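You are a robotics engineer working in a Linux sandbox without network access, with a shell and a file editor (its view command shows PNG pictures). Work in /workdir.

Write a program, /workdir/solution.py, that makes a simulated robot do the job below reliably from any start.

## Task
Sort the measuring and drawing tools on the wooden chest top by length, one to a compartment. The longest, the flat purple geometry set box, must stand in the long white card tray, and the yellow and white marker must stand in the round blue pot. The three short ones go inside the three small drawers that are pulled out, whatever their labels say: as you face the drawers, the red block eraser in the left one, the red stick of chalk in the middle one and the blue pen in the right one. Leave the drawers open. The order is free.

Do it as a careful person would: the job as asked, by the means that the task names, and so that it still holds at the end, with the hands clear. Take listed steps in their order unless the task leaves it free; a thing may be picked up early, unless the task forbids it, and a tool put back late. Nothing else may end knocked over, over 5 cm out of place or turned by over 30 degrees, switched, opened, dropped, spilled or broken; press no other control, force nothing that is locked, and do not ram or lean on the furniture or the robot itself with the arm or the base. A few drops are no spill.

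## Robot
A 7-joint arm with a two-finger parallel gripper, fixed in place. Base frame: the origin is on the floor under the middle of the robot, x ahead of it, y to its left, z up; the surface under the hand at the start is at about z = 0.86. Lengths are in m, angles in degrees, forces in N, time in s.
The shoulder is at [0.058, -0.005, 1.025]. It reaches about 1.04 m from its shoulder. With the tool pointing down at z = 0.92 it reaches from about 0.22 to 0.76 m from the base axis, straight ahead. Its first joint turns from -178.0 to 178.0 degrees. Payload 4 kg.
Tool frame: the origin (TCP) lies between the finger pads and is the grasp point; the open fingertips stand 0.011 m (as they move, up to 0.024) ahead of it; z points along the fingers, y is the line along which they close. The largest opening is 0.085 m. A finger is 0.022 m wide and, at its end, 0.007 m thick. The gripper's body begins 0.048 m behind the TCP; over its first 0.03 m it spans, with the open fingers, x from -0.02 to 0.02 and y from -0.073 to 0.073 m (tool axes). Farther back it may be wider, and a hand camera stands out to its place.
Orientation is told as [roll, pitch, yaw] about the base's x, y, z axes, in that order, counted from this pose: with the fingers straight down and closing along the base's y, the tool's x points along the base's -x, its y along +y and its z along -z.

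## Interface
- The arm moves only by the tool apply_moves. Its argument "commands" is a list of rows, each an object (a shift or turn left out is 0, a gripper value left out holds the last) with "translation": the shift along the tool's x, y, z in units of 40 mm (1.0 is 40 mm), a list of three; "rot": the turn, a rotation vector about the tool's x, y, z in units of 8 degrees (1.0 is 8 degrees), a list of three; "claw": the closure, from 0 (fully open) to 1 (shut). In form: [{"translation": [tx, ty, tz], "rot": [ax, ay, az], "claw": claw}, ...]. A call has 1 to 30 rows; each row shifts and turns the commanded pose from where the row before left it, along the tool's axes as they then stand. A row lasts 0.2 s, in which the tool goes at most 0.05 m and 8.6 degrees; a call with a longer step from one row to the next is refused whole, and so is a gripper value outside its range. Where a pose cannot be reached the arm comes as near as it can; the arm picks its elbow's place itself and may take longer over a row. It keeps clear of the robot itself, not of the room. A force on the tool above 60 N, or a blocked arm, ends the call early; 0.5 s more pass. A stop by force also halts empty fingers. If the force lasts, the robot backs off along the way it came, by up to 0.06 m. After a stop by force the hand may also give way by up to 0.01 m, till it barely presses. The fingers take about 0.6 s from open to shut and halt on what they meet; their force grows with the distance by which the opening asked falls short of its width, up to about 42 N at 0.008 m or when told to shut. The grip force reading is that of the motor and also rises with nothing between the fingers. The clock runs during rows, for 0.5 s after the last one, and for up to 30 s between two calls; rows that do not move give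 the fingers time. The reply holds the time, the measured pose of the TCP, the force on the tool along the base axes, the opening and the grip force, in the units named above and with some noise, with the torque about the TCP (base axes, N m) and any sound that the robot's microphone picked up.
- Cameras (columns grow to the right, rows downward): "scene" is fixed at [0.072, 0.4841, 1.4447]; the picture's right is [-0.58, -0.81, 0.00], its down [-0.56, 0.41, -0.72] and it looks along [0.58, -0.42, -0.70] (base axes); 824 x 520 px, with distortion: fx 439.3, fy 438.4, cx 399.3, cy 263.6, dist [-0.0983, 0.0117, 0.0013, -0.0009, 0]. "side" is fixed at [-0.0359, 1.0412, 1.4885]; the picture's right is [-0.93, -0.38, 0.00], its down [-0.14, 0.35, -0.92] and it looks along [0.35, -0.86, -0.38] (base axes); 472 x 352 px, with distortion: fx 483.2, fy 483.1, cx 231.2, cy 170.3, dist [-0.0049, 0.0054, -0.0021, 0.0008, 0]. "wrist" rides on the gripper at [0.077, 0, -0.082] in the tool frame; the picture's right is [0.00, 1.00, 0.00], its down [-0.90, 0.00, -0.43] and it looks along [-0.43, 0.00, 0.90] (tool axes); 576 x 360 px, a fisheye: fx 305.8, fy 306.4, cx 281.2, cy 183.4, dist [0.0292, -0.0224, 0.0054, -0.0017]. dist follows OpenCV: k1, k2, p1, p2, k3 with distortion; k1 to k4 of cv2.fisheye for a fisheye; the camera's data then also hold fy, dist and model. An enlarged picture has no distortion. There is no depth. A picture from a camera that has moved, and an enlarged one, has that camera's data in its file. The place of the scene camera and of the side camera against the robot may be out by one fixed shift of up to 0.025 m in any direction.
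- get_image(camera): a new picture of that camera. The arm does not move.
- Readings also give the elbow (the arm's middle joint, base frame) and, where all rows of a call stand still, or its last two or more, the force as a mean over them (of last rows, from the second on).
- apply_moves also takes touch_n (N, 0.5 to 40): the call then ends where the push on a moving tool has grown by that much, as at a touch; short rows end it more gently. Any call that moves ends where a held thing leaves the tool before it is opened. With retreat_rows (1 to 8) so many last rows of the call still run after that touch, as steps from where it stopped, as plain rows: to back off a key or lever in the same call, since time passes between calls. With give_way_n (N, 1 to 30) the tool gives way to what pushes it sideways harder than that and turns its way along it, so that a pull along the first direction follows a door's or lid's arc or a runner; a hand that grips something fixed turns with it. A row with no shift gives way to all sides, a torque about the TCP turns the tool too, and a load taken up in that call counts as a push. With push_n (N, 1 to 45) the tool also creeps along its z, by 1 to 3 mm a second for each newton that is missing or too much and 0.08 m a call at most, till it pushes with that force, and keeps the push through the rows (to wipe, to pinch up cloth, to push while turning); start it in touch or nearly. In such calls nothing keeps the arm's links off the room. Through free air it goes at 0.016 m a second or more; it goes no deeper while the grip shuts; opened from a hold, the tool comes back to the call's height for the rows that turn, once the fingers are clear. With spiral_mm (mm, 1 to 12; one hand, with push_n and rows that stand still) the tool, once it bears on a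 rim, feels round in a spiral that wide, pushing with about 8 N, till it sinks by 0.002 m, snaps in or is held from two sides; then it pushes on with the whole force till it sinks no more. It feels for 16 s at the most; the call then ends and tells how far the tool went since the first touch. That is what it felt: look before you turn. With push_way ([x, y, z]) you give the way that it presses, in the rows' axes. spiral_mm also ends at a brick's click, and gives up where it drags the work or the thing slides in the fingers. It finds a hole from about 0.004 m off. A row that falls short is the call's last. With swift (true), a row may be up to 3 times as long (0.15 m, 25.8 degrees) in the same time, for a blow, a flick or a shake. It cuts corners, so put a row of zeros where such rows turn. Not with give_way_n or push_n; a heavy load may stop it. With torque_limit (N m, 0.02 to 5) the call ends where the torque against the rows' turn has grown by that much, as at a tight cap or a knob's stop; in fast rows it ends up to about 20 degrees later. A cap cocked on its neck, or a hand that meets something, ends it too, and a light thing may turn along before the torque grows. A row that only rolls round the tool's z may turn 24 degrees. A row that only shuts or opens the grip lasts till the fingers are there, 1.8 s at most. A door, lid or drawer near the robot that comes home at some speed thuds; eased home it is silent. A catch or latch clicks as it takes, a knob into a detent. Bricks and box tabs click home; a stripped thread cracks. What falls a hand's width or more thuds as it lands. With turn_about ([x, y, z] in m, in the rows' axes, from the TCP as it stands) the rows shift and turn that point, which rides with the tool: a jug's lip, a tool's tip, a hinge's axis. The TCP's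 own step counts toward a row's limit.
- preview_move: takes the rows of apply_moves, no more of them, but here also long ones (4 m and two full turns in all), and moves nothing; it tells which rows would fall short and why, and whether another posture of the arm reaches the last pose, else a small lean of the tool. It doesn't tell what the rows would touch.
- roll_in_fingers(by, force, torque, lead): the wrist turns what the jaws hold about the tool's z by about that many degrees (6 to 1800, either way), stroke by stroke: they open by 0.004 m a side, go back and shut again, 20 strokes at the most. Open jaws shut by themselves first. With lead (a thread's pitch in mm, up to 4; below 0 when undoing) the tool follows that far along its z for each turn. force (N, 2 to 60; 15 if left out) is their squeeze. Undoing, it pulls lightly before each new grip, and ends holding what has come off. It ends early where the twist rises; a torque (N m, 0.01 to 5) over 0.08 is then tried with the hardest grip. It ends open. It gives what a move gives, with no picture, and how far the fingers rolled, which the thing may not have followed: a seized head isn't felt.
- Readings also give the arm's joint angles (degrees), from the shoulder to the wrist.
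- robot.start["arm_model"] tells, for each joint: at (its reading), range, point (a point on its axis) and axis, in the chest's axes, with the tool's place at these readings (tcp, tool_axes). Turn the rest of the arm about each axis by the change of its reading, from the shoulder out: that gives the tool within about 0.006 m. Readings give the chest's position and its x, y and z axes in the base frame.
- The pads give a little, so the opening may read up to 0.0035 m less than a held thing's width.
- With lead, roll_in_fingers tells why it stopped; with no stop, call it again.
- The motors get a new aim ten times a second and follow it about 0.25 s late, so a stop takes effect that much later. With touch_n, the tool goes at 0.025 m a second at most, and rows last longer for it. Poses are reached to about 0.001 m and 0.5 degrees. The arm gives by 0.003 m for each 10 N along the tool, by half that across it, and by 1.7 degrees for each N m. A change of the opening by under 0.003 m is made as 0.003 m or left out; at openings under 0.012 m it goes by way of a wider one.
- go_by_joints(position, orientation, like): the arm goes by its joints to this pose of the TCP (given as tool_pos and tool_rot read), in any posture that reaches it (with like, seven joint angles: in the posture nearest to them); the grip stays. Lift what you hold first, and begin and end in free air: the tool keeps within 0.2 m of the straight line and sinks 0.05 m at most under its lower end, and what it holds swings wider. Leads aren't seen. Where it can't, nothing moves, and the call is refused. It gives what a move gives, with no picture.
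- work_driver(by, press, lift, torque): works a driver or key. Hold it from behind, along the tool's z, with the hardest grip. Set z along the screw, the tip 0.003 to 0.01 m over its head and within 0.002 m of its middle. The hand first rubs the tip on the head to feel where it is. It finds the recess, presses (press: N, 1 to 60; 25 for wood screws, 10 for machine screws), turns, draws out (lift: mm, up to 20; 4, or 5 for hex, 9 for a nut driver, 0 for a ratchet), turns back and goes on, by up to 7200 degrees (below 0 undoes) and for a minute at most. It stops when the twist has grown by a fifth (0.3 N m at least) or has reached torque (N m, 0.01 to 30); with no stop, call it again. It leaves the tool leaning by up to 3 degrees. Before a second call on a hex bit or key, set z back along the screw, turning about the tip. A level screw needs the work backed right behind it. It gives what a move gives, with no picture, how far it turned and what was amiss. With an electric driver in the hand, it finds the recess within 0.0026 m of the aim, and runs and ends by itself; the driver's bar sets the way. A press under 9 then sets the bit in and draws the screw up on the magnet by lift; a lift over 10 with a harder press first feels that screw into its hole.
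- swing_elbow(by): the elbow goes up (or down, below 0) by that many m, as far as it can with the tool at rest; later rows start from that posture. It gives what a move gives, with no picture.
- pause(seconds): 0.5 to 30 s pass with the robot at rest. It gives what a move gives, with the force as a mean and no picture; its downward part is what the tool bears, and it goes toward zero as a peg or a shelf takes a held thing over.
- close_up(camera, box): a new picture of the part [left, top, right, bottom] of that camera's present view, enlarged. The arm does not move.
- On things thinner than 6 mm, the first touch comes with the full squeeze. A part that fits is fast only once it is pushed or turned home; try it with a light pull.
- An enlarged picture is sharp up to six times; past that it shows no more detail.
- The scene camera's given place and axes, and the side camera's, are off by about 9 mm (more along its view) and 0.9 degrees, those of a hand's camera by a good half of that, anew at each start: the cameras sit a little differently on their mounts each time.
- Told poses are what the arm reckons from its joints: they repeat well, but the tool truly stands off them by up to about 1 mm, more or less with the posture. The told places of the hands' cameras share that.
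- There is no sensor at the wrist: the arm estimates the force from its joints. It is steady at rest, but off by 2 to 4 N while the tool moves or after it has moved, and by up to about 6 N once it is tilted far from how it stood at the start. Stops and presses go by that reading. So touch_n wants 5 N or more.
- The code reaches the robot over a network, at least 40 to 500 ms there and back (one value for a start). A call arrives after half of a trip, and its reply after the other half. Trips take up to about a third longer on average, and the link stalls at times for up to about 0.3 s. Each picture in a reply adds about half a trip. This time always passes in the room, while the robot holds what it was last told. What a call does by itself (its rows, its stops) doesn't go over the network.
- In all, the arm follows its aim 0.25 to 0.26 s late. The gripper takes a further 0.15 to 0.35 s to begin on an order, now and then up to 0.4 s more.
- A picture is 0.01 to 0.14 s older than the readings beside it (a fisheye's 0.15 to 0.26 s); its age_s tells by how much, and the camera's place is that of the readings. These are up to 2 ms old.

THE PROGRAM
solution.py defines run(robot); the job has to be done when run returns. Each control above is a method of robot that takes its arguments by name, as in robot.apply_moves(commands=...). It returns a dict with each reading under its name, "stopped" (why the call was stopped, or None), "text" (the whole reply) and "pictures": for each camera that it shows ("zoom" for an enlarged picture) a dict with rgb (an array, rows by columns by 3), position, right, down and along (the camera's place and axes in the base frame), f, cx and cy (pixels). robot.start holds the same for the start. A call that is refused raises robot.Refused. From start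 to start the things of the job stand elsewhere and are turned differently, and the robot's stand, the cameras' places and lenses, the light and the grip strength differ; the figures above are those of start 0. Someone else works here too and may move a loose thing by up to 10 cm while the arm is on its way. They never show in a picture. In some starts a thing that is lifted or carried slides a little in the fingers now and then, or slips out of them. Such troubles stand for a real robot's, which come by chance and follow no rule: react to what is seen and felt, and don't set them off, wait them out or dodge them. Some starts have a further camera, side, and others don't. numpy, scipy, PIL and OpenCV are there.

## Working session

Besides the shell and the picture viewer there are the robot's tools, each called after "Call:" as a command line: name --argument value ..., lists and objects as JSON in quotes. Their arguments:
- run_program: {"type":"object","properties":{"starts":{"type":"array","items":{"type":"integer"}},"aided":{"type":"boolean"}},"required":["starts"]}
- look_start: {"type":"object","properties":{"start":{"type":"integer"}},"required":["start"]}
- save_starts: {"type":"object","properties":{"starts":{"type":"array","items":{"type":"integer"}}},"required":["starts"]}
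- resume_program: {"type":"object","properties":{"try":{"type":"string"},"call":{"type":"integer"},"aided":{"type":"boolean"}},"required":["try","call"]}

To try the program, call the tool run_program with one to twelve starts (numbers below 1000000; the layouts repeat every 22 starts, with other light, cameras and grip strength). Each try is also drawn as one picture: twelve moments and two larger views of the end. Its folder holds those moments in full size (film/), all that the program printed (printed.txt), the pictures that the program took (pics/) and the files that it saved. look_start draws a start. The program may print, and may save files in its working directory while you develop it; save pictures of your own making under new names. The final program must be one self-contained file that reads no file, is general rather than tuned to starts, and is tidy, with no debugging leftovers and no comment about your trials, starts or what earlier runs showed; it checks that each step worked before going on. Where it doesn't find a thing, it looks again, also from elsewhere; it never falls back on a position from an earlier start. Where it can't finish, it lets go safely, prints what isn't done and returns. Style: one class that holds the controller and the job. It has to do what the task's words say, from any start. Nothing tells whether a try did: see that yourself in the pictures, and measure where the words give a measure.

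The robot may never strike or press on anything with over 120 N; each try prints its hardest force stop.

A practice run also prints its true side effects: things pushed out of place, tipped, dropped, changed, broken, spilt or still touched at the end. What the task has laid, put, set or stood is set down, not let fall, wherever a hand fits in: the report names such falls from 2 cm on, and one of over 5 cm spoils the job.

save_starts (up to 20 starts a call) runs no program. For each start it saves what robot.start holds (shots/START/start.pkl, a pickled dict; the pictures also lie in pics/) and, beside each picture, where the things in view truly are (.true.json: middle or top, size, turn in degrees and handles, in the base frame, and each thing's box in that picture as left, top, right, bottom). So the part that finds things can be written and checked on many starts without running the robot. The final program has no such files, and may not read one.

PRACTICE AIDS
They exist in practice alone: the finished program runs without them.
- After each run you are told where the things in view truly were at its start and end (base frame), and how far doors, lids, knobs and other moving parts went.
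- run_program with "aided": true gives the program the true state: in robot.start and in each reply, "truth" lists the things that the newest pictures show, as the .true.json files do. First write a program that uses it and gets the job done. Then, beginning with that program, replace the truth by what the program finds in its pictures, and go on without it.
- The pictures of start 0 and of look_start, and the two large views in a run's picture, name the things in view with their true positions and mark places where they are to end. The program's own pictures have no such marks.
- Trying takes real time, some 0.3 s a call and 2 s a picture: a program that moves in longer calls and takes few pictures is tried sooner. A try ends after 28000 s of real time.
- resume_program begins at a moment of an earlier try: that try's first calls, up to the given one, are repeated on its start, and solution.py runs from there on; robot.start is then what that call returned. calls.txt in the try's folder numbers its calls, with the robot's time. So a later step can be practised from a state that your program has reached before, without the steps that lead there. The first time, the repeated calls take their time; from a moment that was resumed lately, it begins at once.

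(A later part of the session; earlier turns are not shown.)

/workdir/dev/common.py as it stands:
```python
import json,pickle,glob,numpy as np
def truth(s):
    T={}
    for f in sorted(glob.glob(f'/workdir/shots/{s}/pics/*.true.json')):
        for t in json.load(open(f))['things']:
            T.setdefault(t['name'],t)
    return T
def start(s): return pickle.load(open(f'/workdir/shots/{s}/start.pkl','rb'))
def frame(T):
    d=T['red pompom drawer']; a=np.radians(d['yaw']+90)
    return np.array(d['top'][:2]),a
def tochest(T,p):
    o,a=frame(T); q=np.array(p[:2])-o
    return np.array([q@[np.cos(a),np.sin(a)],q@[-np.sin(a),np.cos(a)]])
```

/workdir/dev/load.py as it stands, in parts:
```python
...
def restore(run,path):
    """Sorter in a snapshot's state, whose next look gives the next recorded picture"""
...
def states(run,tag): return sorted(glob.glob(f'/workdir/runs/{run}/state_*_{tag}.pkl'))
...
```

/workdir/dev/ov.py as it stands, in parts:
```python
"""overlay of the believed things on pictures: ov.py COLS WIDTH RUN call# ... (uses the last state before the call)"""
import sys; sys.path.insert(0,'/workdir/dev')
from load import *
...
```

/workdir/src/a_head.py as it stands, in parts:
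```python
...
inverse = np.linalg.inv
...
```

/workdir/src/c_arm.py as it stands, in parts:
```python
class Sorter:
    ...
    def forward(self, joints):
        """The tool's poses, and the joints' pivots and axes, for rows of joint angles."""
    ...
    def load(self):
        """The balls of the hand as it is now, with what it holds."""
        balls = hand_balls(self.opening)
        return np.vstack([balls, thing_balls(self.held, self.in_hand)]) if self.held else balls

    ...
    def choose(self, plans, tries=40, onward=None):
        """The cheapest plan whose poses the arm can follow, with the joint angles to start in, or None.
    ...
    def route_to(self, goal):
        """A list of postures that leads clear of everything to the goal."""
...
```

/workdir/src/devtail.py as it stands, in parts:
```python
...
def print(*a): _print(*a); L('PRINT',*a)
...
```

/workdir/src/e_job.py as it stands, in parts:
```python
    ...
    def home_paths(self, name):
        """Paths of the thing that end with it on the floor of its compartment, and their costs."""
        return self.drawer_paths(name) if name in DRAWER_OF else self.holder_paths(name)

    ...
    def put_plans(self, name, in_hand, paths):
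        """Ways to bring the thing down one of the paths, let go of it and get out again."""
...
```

Call:
run_program --starts '[1,3,6,8,11]' --aided true

```text
start 1: the program ran to its end; ended at 1341 s after 571 calls; force stops 0; side effects: geometry set on the floor; geometry set was dropped, not set down; picture: runs/016_start1/film.png
truly, at the start (base frame, m): geometry set middle [0.587, -0.049, 0.872], turned 45.0 degrees; display tray middle [0.656, 0.137, 0.895], turned -45.0 degrees; red chalk middle [0.448, 0.25, 0.865], turned -100.0 degrees; red pompom drawer top [0.508, 0.392, 0.871], turned -45.0 degrees; red eraser middle [0.289, 0.294, 0.865], turned -175.0 degrees; red eraser drawer top [0.42, 0.48, 0.871], turned -45.0 degrees; marker middle [0.17, 0.363, 0.866], turned -83.0 degrees; blue pen pot middle [0.198, 0.52, 0.91], turned 127.0 degrees; blue pen middle [0.355, 0.18, 0.864], turned 65.0 degrees; red chalk drawer top [0.597, 0.304, 0.871], turned -45.0 degrees; green thread reel middle [0.106, 0.601, 0.878], turned -45.0 degrees; pink peg drawer middle [0.401, 0.638, 1.188], slid to 0.0 (shut 0.0, open 0.12); yellow peg drawer middle [0.401, 0.638, 1.113], slid to 0.0 (shut 0.0, open 0.12); red eraser drawer middle [0.404, 0.465, 0.888], slid to 0.12 (shut 0.0, open 0.12); white peg drawer middle [0.401, 0.638, 1.263], slid to 0.0 (shut 0.0, open 0.12); green peg drawer middle [0.401, 0.638, 1.038], slid to 0.0 (shut 0.0, open 0.12)
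truly, at the end (base frame, m): geometry set middle [0.319, -0.437, 0.012], turned -59.0 degrees; display tray middle [0.672, 0.148, 0.895], turned -36.0 degrees; red chalk middle [0.491, 0.373, 0.876], turned -44.0 degrees; red pompom drawer top [0.508, 0.392, 0.871], turned -45.0 degrees; red eraser middle [0.401, 0.46, 0.877], turned 135.0 degrees; red eraser drawer top [0.42, 0.48, 0.871], turned -45.0 degrees; marker middle [0.185, 0.537, 0.937], turned 179.0 degrees; blue pen pot middle [0.198, 0.52, 0.91], turned 127.0 degrees; blue pen middle [0.586, 0.307, 0.876], turned 159.0 degrees; red chalk drawer top [0.597, 0.304, 0.871], turned -45.0 degrees; pink eraser drawer middle [0.489, 0.549, 1.188], slid to 0.0 (shut 0.0, open 0.12); white eraser drawer middle [0.489, 0.549, 1.263], slid to 0.0 (shut 0.0, open 0.12); pink pompom drawer middle [0.577, 0.461, 1.188], slid to 0.0 (shut 0.0, open 0.12); yellow eraser drawer middle [0.489, 0.549, 1.113], slid to 0.0 (shut 0.0, open 0.12); white pompom drawer middle [0.577, 0.461, 1.263], slid to 0.0 (shut 0.0, open 0.12); yellow pompom drawer middle [0.577, 0.461, 1.113], slid to 0.0 (shut 0.0, open 0.12)
truly, parts that move: pink peg drawer slides from 0 (shut) to 120 (open) mm: 0 at the start, 0 to 0 on the way, 0 at the end; yellow peg drawer slides from 0 (shut) to 120 (open) mm: 0 at the start, 0 to 0 on the way, 0 at the end; red eraser drawer slides from 0 (shut) to 120 (open) mm: 120 at the start, 119.9 to 120 on the way, 119.9 at the end; white peg drawer slides from 0 (shut) to 120 (open) mm: 0 at the start, 0 to 0 on the way, 0 at the end; green peg drawer slides from 0 (shut) to 120 (open) mm: 0 at the start, 0 to 0 on the way, 0 at the end; yellow eraser drawer slides from 0 (shut) to 120 (open) mm: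 0 at the start, 0 to 0 on the way, 0 at the end; pink eraser drawer slides from 0 (shut) to 120 (open) mm: 0 at the start, 0 to 0 on the way, 0 at the end; yellow pompom drawer slides from 0 (shut) to 120 (open) mm: 0 at the start, 0 to 0 on the way, 0 at the end
Trying again: the chalk slipped out of the fingers.
Trying again: the pen slipped out of the fingers.
Trying again: the marker slipped out of the fingers.
Skipping a look: there is no clear route for the arm.
Trying again: there is no clear route for the arm.
Skipping a look: there is no clear route for the arm.
Skipping a look: there is no clear route for the arm.
Skipping a look: there is no clear route for the arm.
Skipping a look: there is no clear route for the arm.
Skipping a look: there is no clear route for the arm.
Skipping a look: there is no clear route for the arm.
Skipping a look: there is no clear route for the arm.
Skipping a look: there is no clear way to look there.
Skipping a look: there is no clear route for the arm.
Skipping a look: there is no clear way to look there.
Trying again: the geometry set slipped out of the fingers.
Trying again: the geometry set was not found.
Trying again: the geometry set was not found.
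Trying again: the geometry set was not found.
Not done: the geometry set was not seen in its compartment.

start 3: the program ran to its end; ended at 1122 s after 421 calls; force stops 0; side effects: none; picture: runs/016_start3/film.png
truly, at the start (base frame, m): geometry set middle [0.587, -0.049, 0.872], turned 45.0 degrees; display tray middle [0.698, 0.081, 0.895], turned 156.0 degrees; red chalk middle [0.465, 0.177, 0.865], turned 143.0 degrees; red pompom drawer top [0.509, 0.392, 0.871], turned -45.0 degrees; red eraser middle [0.437, 0.27, 0.865], turned 97.0 degrees; red eraser drawer top [0.42, 0.48, 0.871], turned -45.0 degrees; marker middle [0.29, 0.331, 0.866], turned -134.0 degrees; blue pen pot middle [0.19, 0.505, 0.91], turned 54.0 degrees; blue pen middle [0.383, 0.141, 0.864], turned 53.0 degrees; red chalk drawer top [0.597, 0.303, 0.871], turned -45.0 degrees; pink peg drawer middle [0.401, 0.638, 1.188], slid to 0.0 (shut 0.0, open 0.12); white peg drawer middle [0.401, 0.638, 1.263], slid to 0.0 (shut 0.0, open 0.12); yellow peg drawer middle [0.401, 0.638, 1.113], slid to 0.0 (shut 0.0, open 0.12); pink eraser drawer middle [0.489, 0.549, 1.188], slid to 0.0 (shut 0.0, open 0.12); white eraser drawer middle [0.489, 0.549, 1.263], slid to 0.0 (shut 0.0, open 0.12); yellow eraser drawer middle [0.489, 0.549, 1.113], slid to 0.0 (shut 0.0, open 0.12)
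truly, at the end (base frame, m): geometry set middle [0.694, 0.085, 0.964], turned -23.0 degrees; display tray middle [0.7, 0.082, 0.895], turned 156.0 degrees; red chalk middle [0.49, 0.375, 0.876], turned 135.0 degrees; red pompom drawer top [0.509, 0.392, 0.871], turned -45.0 degrees; red eraser middle [0.413, 0.455, 0.877], turned -32.0 degrees; red eraser drawer top [0.42, 0.481, 0.871], turned -45.0 degrees; marker middle [0.181, 0.513, 0.932], turned 33.0 degrees; blue pen pot middle [0.19, 0.505, 0.91], turned 54.0 degrees; blue pen middle [0.587, 0.306, 0.876], turned 159.0 degrees; red chalk drawer top [0.597, 0.303, 0.871], turned -45.0 degrees; pink eraser drawer middle [0.489, 0.549, 1.188], slid to 0.0 (shut 0.0, open 0.12); white eraser drawer middle [0.489, 0.549, 1.263], slid to 0.0 (shut 0.0, open 0.12); pink pompom drawer middle [0.578, 0.461, 1.188], slid to 0.0 (shut 0.0, open 0.12); yellow eraser drawer middle [0.489, 0.549, 1.113], slid to 0.0 (shut 0.0, open 0.12); white pompom drawer middle [0.578, 0.461, 1.263], slid to 0.0 (shut 0.0, open 0.12); yellow pompom drawer middle [0.578, 0.461, 1.113], slid to 0.0 (shut 0.0, open 0.12)
truly, parts that move: pink peg drawer slides from 0 (shut) to 120 (open) mm: 0 at the start, 0 to 0 on the way, 0 at the end; white peg drawer slides from 0 (shut) to 120 (open) mm: 0 at the start, 0 to 0 on the way, 0 at the end; yellow peg drawer slides from 0 (shut) to 120 (open) mm: 0 at the start, 0 to 0 on the way, 0 at the end; pink eraser drawer slides from 0 (shut) to 120 (open) mm: 0 at the start, 0 to 0 on the way, 0 at the end; white eraser drawer slides from 0 (shut) to 120 (open) mm: 0 at the start, 0 to 0 on the way, 0 at the end; yellow eraser drawer slides from 0 (shut) to 120 (open) mm: 0 at the start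, 0 to 0 on the way, 0 at the end; pink pompom drawer slides from 0 (shut) to 120 (open) mm: 0 at the start, 0 to 0 on the way, 0 at the end; yellow pompom drawer slides from 0 (shut) to 120 (open) mm: 0 at the start, 0 to 0 on the way, 0 at the end
Trying again: the eraser is not where it was.
Trying again: the chalk slipped out of the fingers.
Trying again: the pot is not where it was.
Trying again: the pot is not where it was.
Trying again: the pen slipped out of the fingers.
Trying again: the marker slipped out of the fingers.
Skipping a look: there is no clear way to look there.
Skipping a look: there is no clear route for the arm.
Skipping a look: there is no clear way to look there.
Trying again: the geometry set slipped out of the fingers.
Skipping a look: there is no clear way to look there.

start 6: the program ran to its end; ended at 934 s after 414 calls; force stops 0; side effects: none; picture: runs/016_start6/film.png
truly, at the start (base frame, m): geometry set middle [0.622, -0.014, 0.872], turned 45.0 degrees; display tray middle [0.742, 0.095, 0.895], turned 132.0 degrees; red chalk middle [0.515, 0.225, 0.865], turned 101.0 degrees; red pompom drawer top [0.544, 0.427, 0.871], turned -45.0 degrees; red eraser middle [0.363, 0.354, 0.865], turned 161.0 degrees; red eraser drawer top [0.456, 0.516, 0.871], turned -45.0 degrees; marker middle [0.117, 0.504, 0.866], turned -163.0 degrees; blue pen pot middle [0.215, 0.407, 0.91], turned -10.0 degrees; blue pen middle [0.395, 0.232, 0.864], turned 59.0 degrees; white chalk drawer middle [0.701, 0.408, 1.263], slid to 0.0 (shut 0.0, open 0.12)
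truly, at the end (base frame, m): geometry set middle [0.738, 0.1, 0.964], turned 144.0 degrees; display tray middle [0.746, 0.097, 0.895], turned 131.0 degrees; red chalk middle [0.527, 0.406, 0.876], turned 135.0 degrees; red pompom drawer top [0.544, 0.427, 0.871], turned -45.0 degrees; red eraser middle [0.429, 0.49, 0.882], turned -62.0 degrees; red eraser drawer top [0.456, 0.516, 0.871], turned -45.0 degrees; marker middle [0.201, 0.407, 0.932], turned 63.0 degrees; blue pen pot middle [0.215, 0.407, 0.91], turned -9.0 degrees; blue pen middle [0.621, 0.342, 0.876], turned -21.0 degrees; red chalk drawer top [0.632, 0.339, 0.871], turned -45.0 degrees; pink eraser drawer middle [0.525, 0.585, 1.188], slid to 0.0 (shut 0.0, open 0.12); white eraser drawer middle [0.525, 0.585, 1.263], slid to 0.0 (shut 0.0, open 0.12); pink pompom drawer middle [0.613, 0.496, 1.188], slid to 0.0 (shut 0.0, open 0.12); yellow eraser drawer middle [0.525, 0.585, 1.113], slid to 0.0 (shut 0.0, open 0.12); white pompom drawer middle [0.613, 0.496, 1.263], slid to 0.0 (shut 0.0, open 0.12); yellow pompom drawer middle [0.613, 0.496, 1.113], slid to 0.0 (shut 0.0, open 0.12)
truly, parts that move: white chalk drawer slides from 0 (shut) to 120 (open) mm: 0 at the start, 0 to 0 on the way, 0 at the end; pink chalk drawer slides from 0 (shut) to 120 (open) mm: 0 at the start, 0 to 0 on the way, 0 at the end; pink pompom drawer slides from 0 (shut) to 120 (open) mm: 0 at the start, 0 to 0 on the way, 0 at the end; white pompom drawer slides from 0 (shut) to 120 (open) mm: 0 at the start, 0 to 0 on the way, 0 at the end; yellow chalk drawer slides from 0 (shut) to 120 (open) mm: 0 at the start, 0 to 0 on the way, 0 at the end; yellow pompom drawer slides from 0 (shut) to 120 (open) mm: 0 at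 the start, 0 to 0 on the way, 0 at the end; black chalk drawer slides from 0 (shut) to 120 (open) mm: 0 at the start, 0 to 0 on the way, 0 at the end; pink magnet drawer slides from 0 (shut) to 120 (open) mm: 0 at the start, 0 to 0 on the way, 0 at the end
Skipping a look: there is no clear way to look there.
Trying again: the chalk slipped out of the fingers.
Trying again: the pen slipped out of the fingers.
Trying again: the marker slipped out of the fingers.
Skipping a look: there is no clear way to look there.
Skipping a look: there is no clear route for the arm.
Skipping a look: there is no clear route for the arm.
Trying again: the geometry set slipped out of the fingers.
Skipping a look: the arm left its route (it took another posture).
Trying again: the geometry set slipped out of the fingers.
Skipping a look: there is no clear way to look there.

start 8: the program ran to its end; ended at 802 s after 366 calls; force stops 0; side effects: none; picture: runs/016_start8/film.png
truly, at the start (base frame, m): geometry set middle [0.622, -0.014, 0.872], turned 45.0 degrees; display tray middle [0.781, 0.089, 0.895], turned -68.0 degrees; red chalk middle [0.464, 0.209, 0.865], turned 23.0 degrees; red pompom drawer top [0.544, 0.427, 0.871], turned -45.0 degrees; red eraser middle [0.426, 0.3, 0.865], turned -42.0 degrees; marker middle [0.136, 0.476, 0.866], turned -144.0 degrees; blue pen pot middle [0.222, 0.562, 0.91], turned -126.0 degrees; blue pen middle [0.385, 0.193, 0.864], turned 72.0 degrees; red chalk drawer top [0.632, 0.339, 0.871], turned -45.0 degrees; red eraser drawer middle [0.439, 0.5, 0.888], slid to 0.12 (shut 0.0, open 0.12); pink eraser drawer middle [0.524, 0.585, 1.188], slid to 0.0 (shut 0.0, open 0.12); yellow eraser drawer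 middle [0.524, 0.585, 1.113], slid to 0.0 (shut 0.0, open 0.12); red pompom drawer middle [0.528, 0.412, 0.888], slid to 0.12 (shut 0.0, open 0.12); white eraser drawer middle [0.524, 0.585, 1.263], slid to 0.0 (shut 0.0, open 0.12); green eraser drawer middle [0.524, 0.585, 1.038], slid to 0.0 (shut 0.0, open 0.12); pink peg drawer middle [0.436, 0.673, 1.188], slid to 0.0 (shut 0.0, open 0.12)
truly, at the end (base frame, m): geometry set middle [0.797, 0.013, 0.942], turned 39.0 degrees; display tray middle [0.781, 0.089, 0.895], turned -68.0 degrees; red chalk middle [0.524, 0.408, 0.876], turned 135.0 degrees; red pompom drawer top [0.544, 0.427, 0.871], turned -45.0 degrees; red eraser middle [0.42, 0.475, 0.877], turned -42.0 degrees; red eraser drawer top [0.455, 0.516, 0.871], turned -45.0 degrees; marker middle [0.204, 0.575, 0.938], turned -142.0 degrees; blue pen pot middle [0.222, 0.562, 0.91], turned -126.0 degrees; blue pen middle [0.62, 0.341, 0.876], turned 159.0 degrees; red chalk drawer top [0.632, 0.339, 0.871], turned -45.0 degrees; pink eraser drawer middle [0.524, 0.585, 1.188], slid to 0.0 (shut 0.0, open 0.12); white eraser drawer middle [0.524, 0.585, 1.263], slid to 0.0 (shut 0.0, open 0.12); pink pompom drawer middle [0.613, 0.496, 1.188], slid to 0.0 (shut 0.0, open 0.12); yellow eraser drawer middle [0.524, 0.585, 1.113], slid to 0.0 (shut 0.0, open 0.12); white pompom drawer middle [0.613, 0.496, 1.263], slid to 0.0 (shut 0.0, open 0.12); yellow pompom drawer middle [0.613, 0.496, 1.113], slid to -0.0 (shut 0.0, open 0.12)
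truly, parts that move: red eraser drawer slides from 0 (shut) to 120 (open) mm: 120 at the start, 119.8 to 120 on the way, 119.8 at the end; pink eraser drawer slides from 0 (shut) to 120 (open) mm: 0 at the start, 0 to 0 on the way, 0 at the end; yellow eraser drawer slides from 0 (shut) to 120 (open) mm: 0 at the start, 0 to 0 on the way, 0 at the end; red pompom drawer slides from 0 (shut) to 120 (open) mm: 120 at the start, 120 to 120 on the way, 120 at the end; white eraser drawer slides from 0 (shut) to 120 (open) mm: 0 at the start, 0 to 0 on the way, 0 at the end; green eraser drawer slides from 0 (shut) to 120 (open) mm: 0 at the start, 0 to 0 on the way, 0 at the end; pink peg drawer slides from 0 (shut) to 120 (open) mm: 0 at the start, 0 to 0 on the way, 0 at the end; pink pompom drawer slides from 0 (shut) to 120 (open) mm: 0 at the start, 0 to 0 on the way, 0 at the end
Trying again: the eraser is not where it was.
Trying again: the eraser is not where it was.
Trying again: the chalk slipped out of the fingers.
Trying again: the pen slipped out of the fingers.
Trying again: the marker slipped out of the fingers.
Skipping a look: there is no clear way to look there.
Skipping a look: there is no clear route for the arm.
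Skipping a look: there is no clear way to look there.
Trying again: the geometry set slipped out of the fingers.
Trying again: the geometry set slipped out of the fingers.
Skipping a look: there is no clear way to look there.

start 11: the program ran to its end; ended at 1237 s after 506 calls; force stops 0; side effects: none; picture: runs/016_start11/film.png
truly, at the start (base frame, m): geometry set middle [0.587, -0.049, 0.872], turned 45.0 degrees; display tray middle [0.738, 0.075, 0.895], turned -40.0 degrees; red chalk middle [0.461, 0.182, 0.865], turned 33.0 degrees; red pompom drawer top [0.509, 0.392, 0.871], turned -45.0 degrees; red eraser middle [0.391, 0.312, 0.865], turned -57.0 degrees; red eraser drawer top [0.42, 0.48, 0.871], turned -45.0 degrees; marker middle [0.273, 0.328, 0.866], turned 80.0 degrees; blue pen pot middle [0.163, 0.448, 0.91], turned -21.0 degrees; blue pen middle [0.338, 0.174, 0.864], turned 21.0 degrees; red chalk drawer top [0.597, 0.303, 0.871], turned -45.0 degrees; pink eraser drawer middle [0.489, 0.549, 1.188], slid to 0.0 (shut 0.0, open 0.12); yellow eraser drawer middle [0.489, 0.549, 1.113], slid to 0.0 (shut 0.0, open 0.12); pink peg drawer middle [0.401, 0.638, 1.188], slid to 0.0 (shut 0.0, open 0.12); white eraser drawer middle [0.489, 0.549, 1.263], slid to 0.0 (shut 0.0, open 0.12); yellow peg drawer middle [0.401, 0.638, 1.113], slid to 0.0 (shut 0.0, open 0.12); red eraser drawer middle [0.404, 0.464, 0.888], slid to 0.12 (shut 0.0, open 0.12)
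truly, at the end (base frame, m): geometry set middle [0.738, 0.075, 0.964], turned 152.0 degrees; display tray middle [0.739, 0.075, 0.895], turned -40.0 degrees; red chalk middle [0.519, 0.393, 0.876], turned -26.0 degrees; red pompom drawer top [0.509, 0.392, 0.871], turned -45.0 degrees; red eraser middle [0.396, 0.455, 0.877], turned 135.0 degrees; red eraser drawer top [0.42, 0.48, 0.871], turned -45.0 degrees; marker middle [0.142, 0.457, 0.938], turned 16.0 degrees; blue pen pot middle [0.163, 0.448, 0.91], turned -21.0 degrees; blue pen middle [0.586, 0.306, 0.876], turned -21.0 degrees; red chalk drawer top [0.597, 0.304, 0.871], turned -45.0 degrees; pink eraser drawer middle [0.489, 0.549, 1.188], slid to 0.0 (shut 0.0, open 0.12); white eraser drawer middle [0.489, 0.549, 1.263], slid to 0.0 (shut 0.0, open 0.12); pink pompom drawer middle [0.578, 0.461, 1.188], slid to 0.0 (shut 0.0, open 0.12); yellow eraser drawer middle [0.489, 0.549, 1.113], slid to 0.0 (shut 0.0, open 0.12); white pompom drawer middle [0.578, 0.461, 1.263], slid to 0.0 (shut 0.0, open 0.12); yellow pompom drawer middle [0.578, 0.461, 1.113], slid to 0.0 (shut 0.0, open 0.12)
truly, parts that move: pink eraser drawer slides from 0 (shut) to 120 (open) mm: 0 at the start, 0 to 0 on the way, 0 at the end; yellow eraser drawer slides from 0 (shut) to 120 (open) mm: 0 at the start, 0 to 0 on the way, 0 at the end; pink peg drawer slides from 0 (shut) to 120 (open) mm: 0 at the start, 0 to 0 on the way, 0 at the end; white eraser drawer slides from 0 (shut) to 120 (open) mm: 0 at the start, 0 to 0 on the way, 0 at the end; yellow peg drawer slides from 0 (shut) to 120 (open) mm: 0 at the start, 0 to 0 on the way, 0 at the end; red eraser drawer slides from 0 (shut) to 120 (open) mm: 120 at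 the start, 119.9 to 120 on the way, 119.9 at the end; pink pompom drawer slides from 0 (shut) to 120 (open) mm: 0 at the start, 0 to 0 on the way, 0 at the end; yellow pompom drawer slides from 0 (shut) to 120 (open) mm: 0 at the start, 0 to 0 on the way, 0 at the end
Trying again: the chalk slipped out of the fingers.
Trying again: the pen slipped out of the fingers.
Trying again: the pen slipped out of the fingers.
Trying again: the marker slipped out of the fingers.
Trying again: the marker slipped out of the fingers.
Skipping a look: there is no clear way to look there.
Trying again: there is no clear route for the arm.
Skipping a look: there is no clear route for the arm.
Trying again: the geometry set slipped out of the fingers.
Trying again: the geometry set slipped out of the fingers.
Skipping a look: there is no clear way to look there.
Skipping a look: there is no clear way to look there.
Trying again: the geometry set slipped out of the fingers.
Skipping a look: there is no clear way to look there.
Skipping a look: there is no clear way to look there.
Skipping a look: there is no clear way to look there.
```

```bash
cd /workdir; for s in 1 3 6 8 11; do echo "== $s"; awk '/pick geometry/{s=1} s' runs/016_start$s/log.txt | awk '/T geometry/{t=$0} /^# .* (go|ap) /{g=$2" "$5" "$6" "$7" "$8} /FORCED|slipped/{print $1,$2,$3,g} /locate geo.*True|=====|put |travel/{print}' | cut -c1-110 | uniq | head -24; done
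```

```text
== 1
@ ===== pick geometry set
@ travel slide the geometry set to the edge cost 0.5
@ locate geometry set 2 True [-332. -367.   12.] rise 0 err [-0.6 -0.6  0.5] 
@ travel take the geometry set cost 0.0
@ travel put the geometry set down cost 0.5
@ FORCED DROP 375 [-287.4 -348.2 329.2] w24.8
PRINT Trying again: 378 [-288. -348.5 330.3] w17.3
== 3
@ ===== pick geometry set
@ travel slide the geometry set to the edge cost 0.5
@ locate geometry set 2 True [-327. -366.   12.] rise 0 err [-0.6  0.9  0.5] 
@ travel take the geometry set cost 0.0
@ travel put the geometry set down cost 0.0
@ FORCED DROP 328 [-289. -373.7 128.6] w25.0
PRINT Trying again: 331 [-288.9 -373.3 129.1] w17.3
@ locate geometry set 2 True [-284. -436.   12.] rise 0 err [-0.1  0.9  0.5] 
@ ===== pick geometry set
@ travel slide the geometry set to the edge cost 0.6
@ locate geometry set 2 True [-327. -443.   12.] rise 0 err [-0.1  0.6  0.5] 
@ travel take the geometry set cost 3.0
@ travel put the geometry set down cost 0.0
@ FORCED DROP 374 [-268.1 -419.9 141.4] w25.0
@ travel put the geometry set down cost 0.0
@ put True
@ locate geometry set 2 True [-111. -342.  100.] rise -90 err [ 1.5  8.2 -4. ] sorted
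== 6
@ ===== pick geometry set
@ travel slide the geometry set to the edge cost 0.5
@ locate geometry set 2 True [-331. -367.   12.] rise 0 err [0.1 1.1 0.5] 
@ travel take the geometry set cost 0.0
@ travel put the geometry set down cost 0.2
@ FORCED DROP 327 [-322.3 -323.7 212.6] w24.8
PRINT Trying again: 330 [-322.3 -323.7 212.6] w17.2
@ locate geometry set 2 True [-287. -386.   12.] rise 0 err [0.9 2.3 0.5] 
@ ===== pick geometry set
@ travel slide the geometry set to the edge cost 0.5
@ locate geometry set 2 True [-317. -379.   12.] rise 0 err [-0.4  1.9  0.5] 
@ travel take the geometry set cost 0.6
@ travel put the geometry set down cost 0.2
@ FORCED DROP 379 [-135.5 -329.9 234.9] w24.8
PRINT Trying again: 382 [-135.7 -329.9 235.5] w17.2
@ locate geometry set 2 True [-126. -368.  100.] rise 90 err [ 1.4  3.8 -4. ] sorted
== 8
@ ===== pick geometry set
@ travel slide the geometry set to the edge cost 0.5
@ locate geometry set 2 True [-331. -368.   12.] rise 0 err [-0.5  0.3  0.5] 
@ travel take the geometry set cost 0.0
@ travel put the geometry set down cost 1.5
@ FORCED DROP 297 [-293. -337.6 201.6] w25.0
PRINT Trying again: 300 [-292.9 -337.7 201.7] w17.3
@ locate geometry set 2 True [-329. -401.   12.] rise 0 err [ 0.1 -1.3  0.5] 
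@ ===== pick geometry set
@ travel take the geometry set cost 0.0
@ travel put the geometry set down cost 1.5
@ FORCED DROP 329 [-123. -367.8 249.5] w25.0
PRINT Trying again: 332 [-123.1 -368. 249.3] w17.3
@ locate geometry set 2 True [-158. -402.  100.] rise 90 err [-56.9  42.5  18. ] sorted
== 11
@ ===== pick geometry set
@ travel slide the geometry set to the edge cost 0.5
@ locate geometry set 2 True [-291. -367.   12.] rise 0 err [ 0.1 -1.1  0.5] 
@ ===== pick geometry set
@ travel slide the geometry set to the edge cost 0.5
@ locate geometry set 2 True [-332. -367.   12.] rise 0 err [ 0.3 -0.2  0.5] 
@ travel take the geometry set cost 0.0
@ travel put the geometry set down cost 0.2
@ FORCED DROP 327 [-282. -259.9 225.6] w24.5
PRINT Trying again: 330 [-281.8 -259.9 226.2] w16.0
@ locate geometry set 2 True [-270. -392.   12.] rise 0 err [-0.1 -0.9  0.5] 
@ ===== pick geometry set
@ travel slide the geometry set to the edge cost 0.5
@ locate geometry set 2 True [-323. -400.   12.] rise 0 err [ 0.5 -0.7  0.5] 
@ travel take the geometry set cost 3.0
@ travel put the geometry set down cost 0.2
@ FORCED DROP 375 [-289.1 -492.7 224.7] w24.5
PRINT Trying again: 378 [-289.4 -492.8 224.8] w16.0
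@ locate geometry set 2 True [-255. -610.   12.] rise 0 err [ 0.1 -0.4  0.5] 
@ ===== pick geometry set
@ travel slide the geometry set to the edge cost 1.9
@ locate geometry set 2 True [-327. -601.   12.] rise 0 err [-0.2 -0.9  0.5] 
@ travel take the geometry set cost 3.0
@ travel put the geometry set down cost 0.2
```

```bash
cd /workdir; for s in 1 3 6 8 11; do echo == $s; awk '/^# .* go /{g=$0} /no clear route/{print g}' runs/016_start$s/log.txt | uniq -c | sed 's/w8.* F \[[^]]*\]//' | cut -c1-120; done;  awk '/pick geometry/{s=1} s' runs/016_start1/log.txt | grep " go \|travel\|FORCED" | sed 's/w.* F \[[^]]*\]//' | head -42 | tail -22
```

```text
== 1
      1 # 264 go t650  [-317.1  194.2  252.2]  [ 44 -13   6 121 -45  60  86] dl1  
      3 # 270 go t682  [-390.5  322.9  232.2]  [   7  -39  -91  106 -165  -60   97] dl4  
      5 # 274 go t705 cpu12 [-391.   309.9  152.6]  [  -1  -41 -114  117 -147  -53   64] dl1  
      1 # 323 go t846  [-227.2  211.5  231.3]  [-33  29 -94 119 -25  29  72] dl1  
== 3
      1 # 276 go t743  [-242.4  205.7  231.4]  [ -32   43 -107  121   17   27   30] dl0  
== 6
      1 # 250 go t570  [-308.4  244.7  232.3]  [ -20   52 -116  124   55   34  -12] dl3  
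      1 # 281 go t637  [-350.6  118.1  232.5]  [-23  -2 -32 124 -57  76 121] dl1  
== 8
      1 # 229 go t503  [-319.9  239.9  231.6]  [ -23   50 -117  125   52   32  -10] dl2  
== 11
      2 # 283 go t692  [-363.2  342.5  231.8]  [  0 -44 -89 102   8  58 -75] dl2  
# 392 go t1025 cpu2 [-313.3 -263.   218.9]  [ -64   24 -103  113   63   64  -56] dl1  
# 393 go t1028  [-324.4 -267.7  226.1]  [ -75   36 -109  106   49   63  -14] dl1  
# 394 go t1030  [-375.7 -316.2  253.9]  [ -95   48 -106  104   23   51   21] dl2  
# 395 go t1033  [-359.8 -360.9  231.7]  [-90  54 -95 100  15  47  50] dl0  
# 398 go t1040 cpu2 [-340.7 -204.1  235.9]  [ -69   45 -122  107   50   79   10] dl1  
# 399 go t1042  [-300.1 -109.7  240.9]  [-36  19 -97 101  44  86 -27] dl2  
# 400 go t1045  [-269.6 -130.1  253.1]  [ -7  17 -74 102  56  90 -59] dl4  
# 401 go t1049  [-185.7 -237.7  231.7]  [  29   35  -19   75   59   97 -118] dl0  
# 404 go t1055  [-191.2    0.3  252.3]  [  38   20  -34   83   42   91 -112] dl1  
# 405 go t1057  [-182.4  102.5  240.1]  [  37   24  -49   78   39   93 -101] dl1  
# 406 go t1058  [-190.5  215.7  241.9]  [ 56  26 -46  77  45  93 -86] dl3  
# 407 go t1060  [-234.3  401.8  272.6]  [ 65  28 -60  73  49  86 -76] dl3  
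# 410 go t1066  [-234.6  192.5  273. ]  [   1   24 -102   96   45   77  -62] dl2  
# 413 go t1071  [-234.6  -17.8  272.7]  [ -43   33 -117  100   42   73  -32] dl1  
# 416 go t1075  [-234.1 -227.7  272.4]  [ -52   43 -104   85   42   77   -1] dl2  
# 419 go t1080  [-234.1 -437.4  272.3]  [-41  54 -91  48  49  91  28] dl2  
# 422 go t1086 cpu2 [-155.4  -58.7  301.1]  [-14  32 -87  72  40  89   7] dl3  
# 423 go t1088  [-179.4  127.4  300.6]  [ 16  26 -78  74  41  93 -20] dl4  
# 424 go t1090  [-194.7  351.1  259.2]  [ 39  35 -86  84  60  80 -43] dl4  
# 425 go t1092  [-226.9  480.   272.8]  [ 58  47 -94  68  69  90 -46] dl5  
# 428 go t1097  [-234.   292.4  272.6]  [ 33  34 -96  87  59  91 -80] dl4  
# 431 go t1103  [-234.6   82.4  273. ]  [ -24   31 -117  101   47   78  -52] dl2  
```

```bash
cd /workdir; awk '/^# 264 /{s=1} /^# 280 /{s=0} /^# 360 /{s=1} /^# 376 /{s=0} s' runs/016_start1/log.txt | grep " go \|travel\|FORCED\|locate\|PRINT" | sed 's/w[0-9].* F \[[^]]*\]//' | cut -c1-100
```

```text
# 264 go t650  [-317.1  194.2  252.2]  [ 44 -13   6 121 -45  60  86] dl1  
PRINT Skipping a look: there is no clear route for the arm.
@ locate marker 1 False [-268.  279.  116.] rise -11 err [-33.1   0.5 109.5] 
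# 267 go t670 cpu11 [-687.5   57.6 1126.4]  [ 18 -30  -7  48 -63 -14  14] dl2  
# 268 go t675  [-820.5  211.8  958.5]  [  48  -31 -101   30  -79  -78   82] dl1  
# 269 go t678  [-674.7  424.2  656.8]  [  37  -25 -110   47 -123  -96  121] dl1  
# 270 go t682  [-390.5  322.9  232.2]  [   7  -39  -91  106 -165  -60   97] dl4  
@ locate marker 2 True [-243.  256.    6.] rise 0 err [ 1.3  1.9 -0. ] 
@ travel take the marker cost 0.7
PRINT Trying again: there is no clear route for the arm.
PRINT Skipping a look: there is no clear route for the arm.
PRINT Skipping a look: there is no clear route for the arm.
@ locate marker 0 False [-243.  256.    6.] rise 0 err [ 1.3  1.9 -0. ] 
# 274 go t705 cpu12 [-391.   309.9  152.6]  [  -1  -41 -114  117 -147  -53   64] dl1  
@ locate marker 1 False [-243.  256.    6.] rise 0 err [ 1.3  1.9 -0. ] 
PRINT Skipping a look: there is no clear route for the arm.
@ locate marker 1 False [-243.  256.    6.] rise 0 err [ 1.3  1.9 -0. ] 
PRINT Skipping a look: there is no clear route for the arm.
PRINT Skipping a look: there is no clear route for the arm.
PRINT Skipping a look: there is no clear route for the arm.
PRINT Skipping a look: there is no clear route for the arm.
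# 277 go t744 cpu31 [-663.5   47.2 1020.1]  [  60  -17 -111   22  -48  -82   39] dl7  
# 278 go t749  [-376.8 -116.1  954.3]  [  30    2 -104   10  -51  -83  -34] dl10  
# 279 go t753  [-215.6 -291.9  658.2]  [   3   25  -93   27  -72 -105  -88] dl1  
```

```bash
cd /workdir; cat > dev/carry.py <<'EOF'
"""re-plans each carry of a run offline and prints the path of the thing's middle"""
import sys,time; sys.path.insert(0,'/workdir/dev')
from load import *
def show(S,route):
    J=np.vstack([np.linspace(a,b,3,endpoint=False) for a,b in zip(route,route[1:])]+[route[-1:]]); P=inverse(S.chest)@S.forward(J)[0]@S.in_hand
    return ' '.join('%d/%d'%(-p[0,3]*100,p[2,3]*100) for p in P)+' y %.2f..%.2f'%(P[:,1,3].min(),P[:,1,3].max())
for run in sys.argv[2:]:
    run=os.path.basename(run)
    for f in states(run,'put'):
        if pickle.load(open(f,'rb'))['held']!=globals()[sys.argv[1]]: continue
        S=restore(run,f); t=time.time(); plan=S.choose(S.put_plans(S.held,S.in_hand,list(S.home_paths(S.held))),20)
        try: r=S.route_to(plan.joints); print(run[4:],S.joints.round().astype(int),(plan.joints-S.joints).round().astype(int),'%.0fs'%(time.time()-t),'\n    ',show(S,r))
        except RuntimeError as e: print(run,e)
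        break
EOF
python3 dev/carry.py BOX runs/016* runs/015*
```

```text
start1 [-56  58 -16 105 -84  78  71] [ 107  -24   25   14   14 -152  -48] 3s 
     27/10 26/12 26/13 27/14 25/13 24/12 23/13 22/20 22/30 25/40 22/27 18/20 10/19 y -0.37..-0.29
start11 [-59  59 -21 105 -82  74  71] [  84  -20    8    2   18 -155  -36] 3s 
     27/10 24/11 23/14 23/17 24/15 25/14 27/16 26/17 25/18 23/21 17/22 13/20 9/19 y -0.39..-0.24
start3 [ -49   56   -6  105   92  -85 -109] [  79  -22   -1   12 -154    6  136] 4s 
     26/10 26/12 26/13 28/13 23/14 19/15 15/14 16/15 17/17 18/19 16/19 13/19 11/19 y -0.41..-0.35
start6 [ -46   57  -11  105   88  -79 -108] [ 85 -14  13 -11  13 157 -31] 3s 
     27/10 23/13 23/16 22/18 19/15 22/15 28/18 26/17 23/18 19/22 18/20 15/19 12/19 y -0.54..-0.31
start8 [ -44   56   -8  105   88  -82 -108] [ 67 -11  -9 -12  27 165 -28] 3s 
     27/10 24/11 23/12 24/15 23/13 24/13 28/14 27/15 26/17 24/21 20/21 15/20 10/19 y -0.41..-0.32
start14 [-106   63  -10   94  -76   86   65] [  84  -28    3   22   17 -164  -38] 3s 
     33/7 29/10 26/12 24/14 24/13 25/14 26/17 22/20 19/22 16/25 16/21 15/19 12/19 y -0.38..-0.24
start16 [-67  69 -20  79 -67  84  53] [  83  -32    5   33   10 -164  -21] 6s 
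     33/7 25/15 19/20 17/22 18/16 22/12 29/12 28/14 26/17 23/22 19/22 14/21 9/19 y -0.45..-0.34
start21 [-54  58  -1 114 -81  90  82] [  94  -25   -5    5   14 -172  -55] 3s 
     32/7 29/9 27/12 26/17 25/14 24/13 23/14 22/16 21/19 20/24 16/22 13/20 10/19 y -0.44..-0.32
start4 [ -51   60   -6  104   94  -86 -106] [ 73 -13  -3 -18  18 161 -28] 3s 
     33/7 29/8 28/14 28/25 27/19 26/16 24/14 24/14 24/15 24/17 15/22 11/23 11/19 y -0.48..-0.29
```

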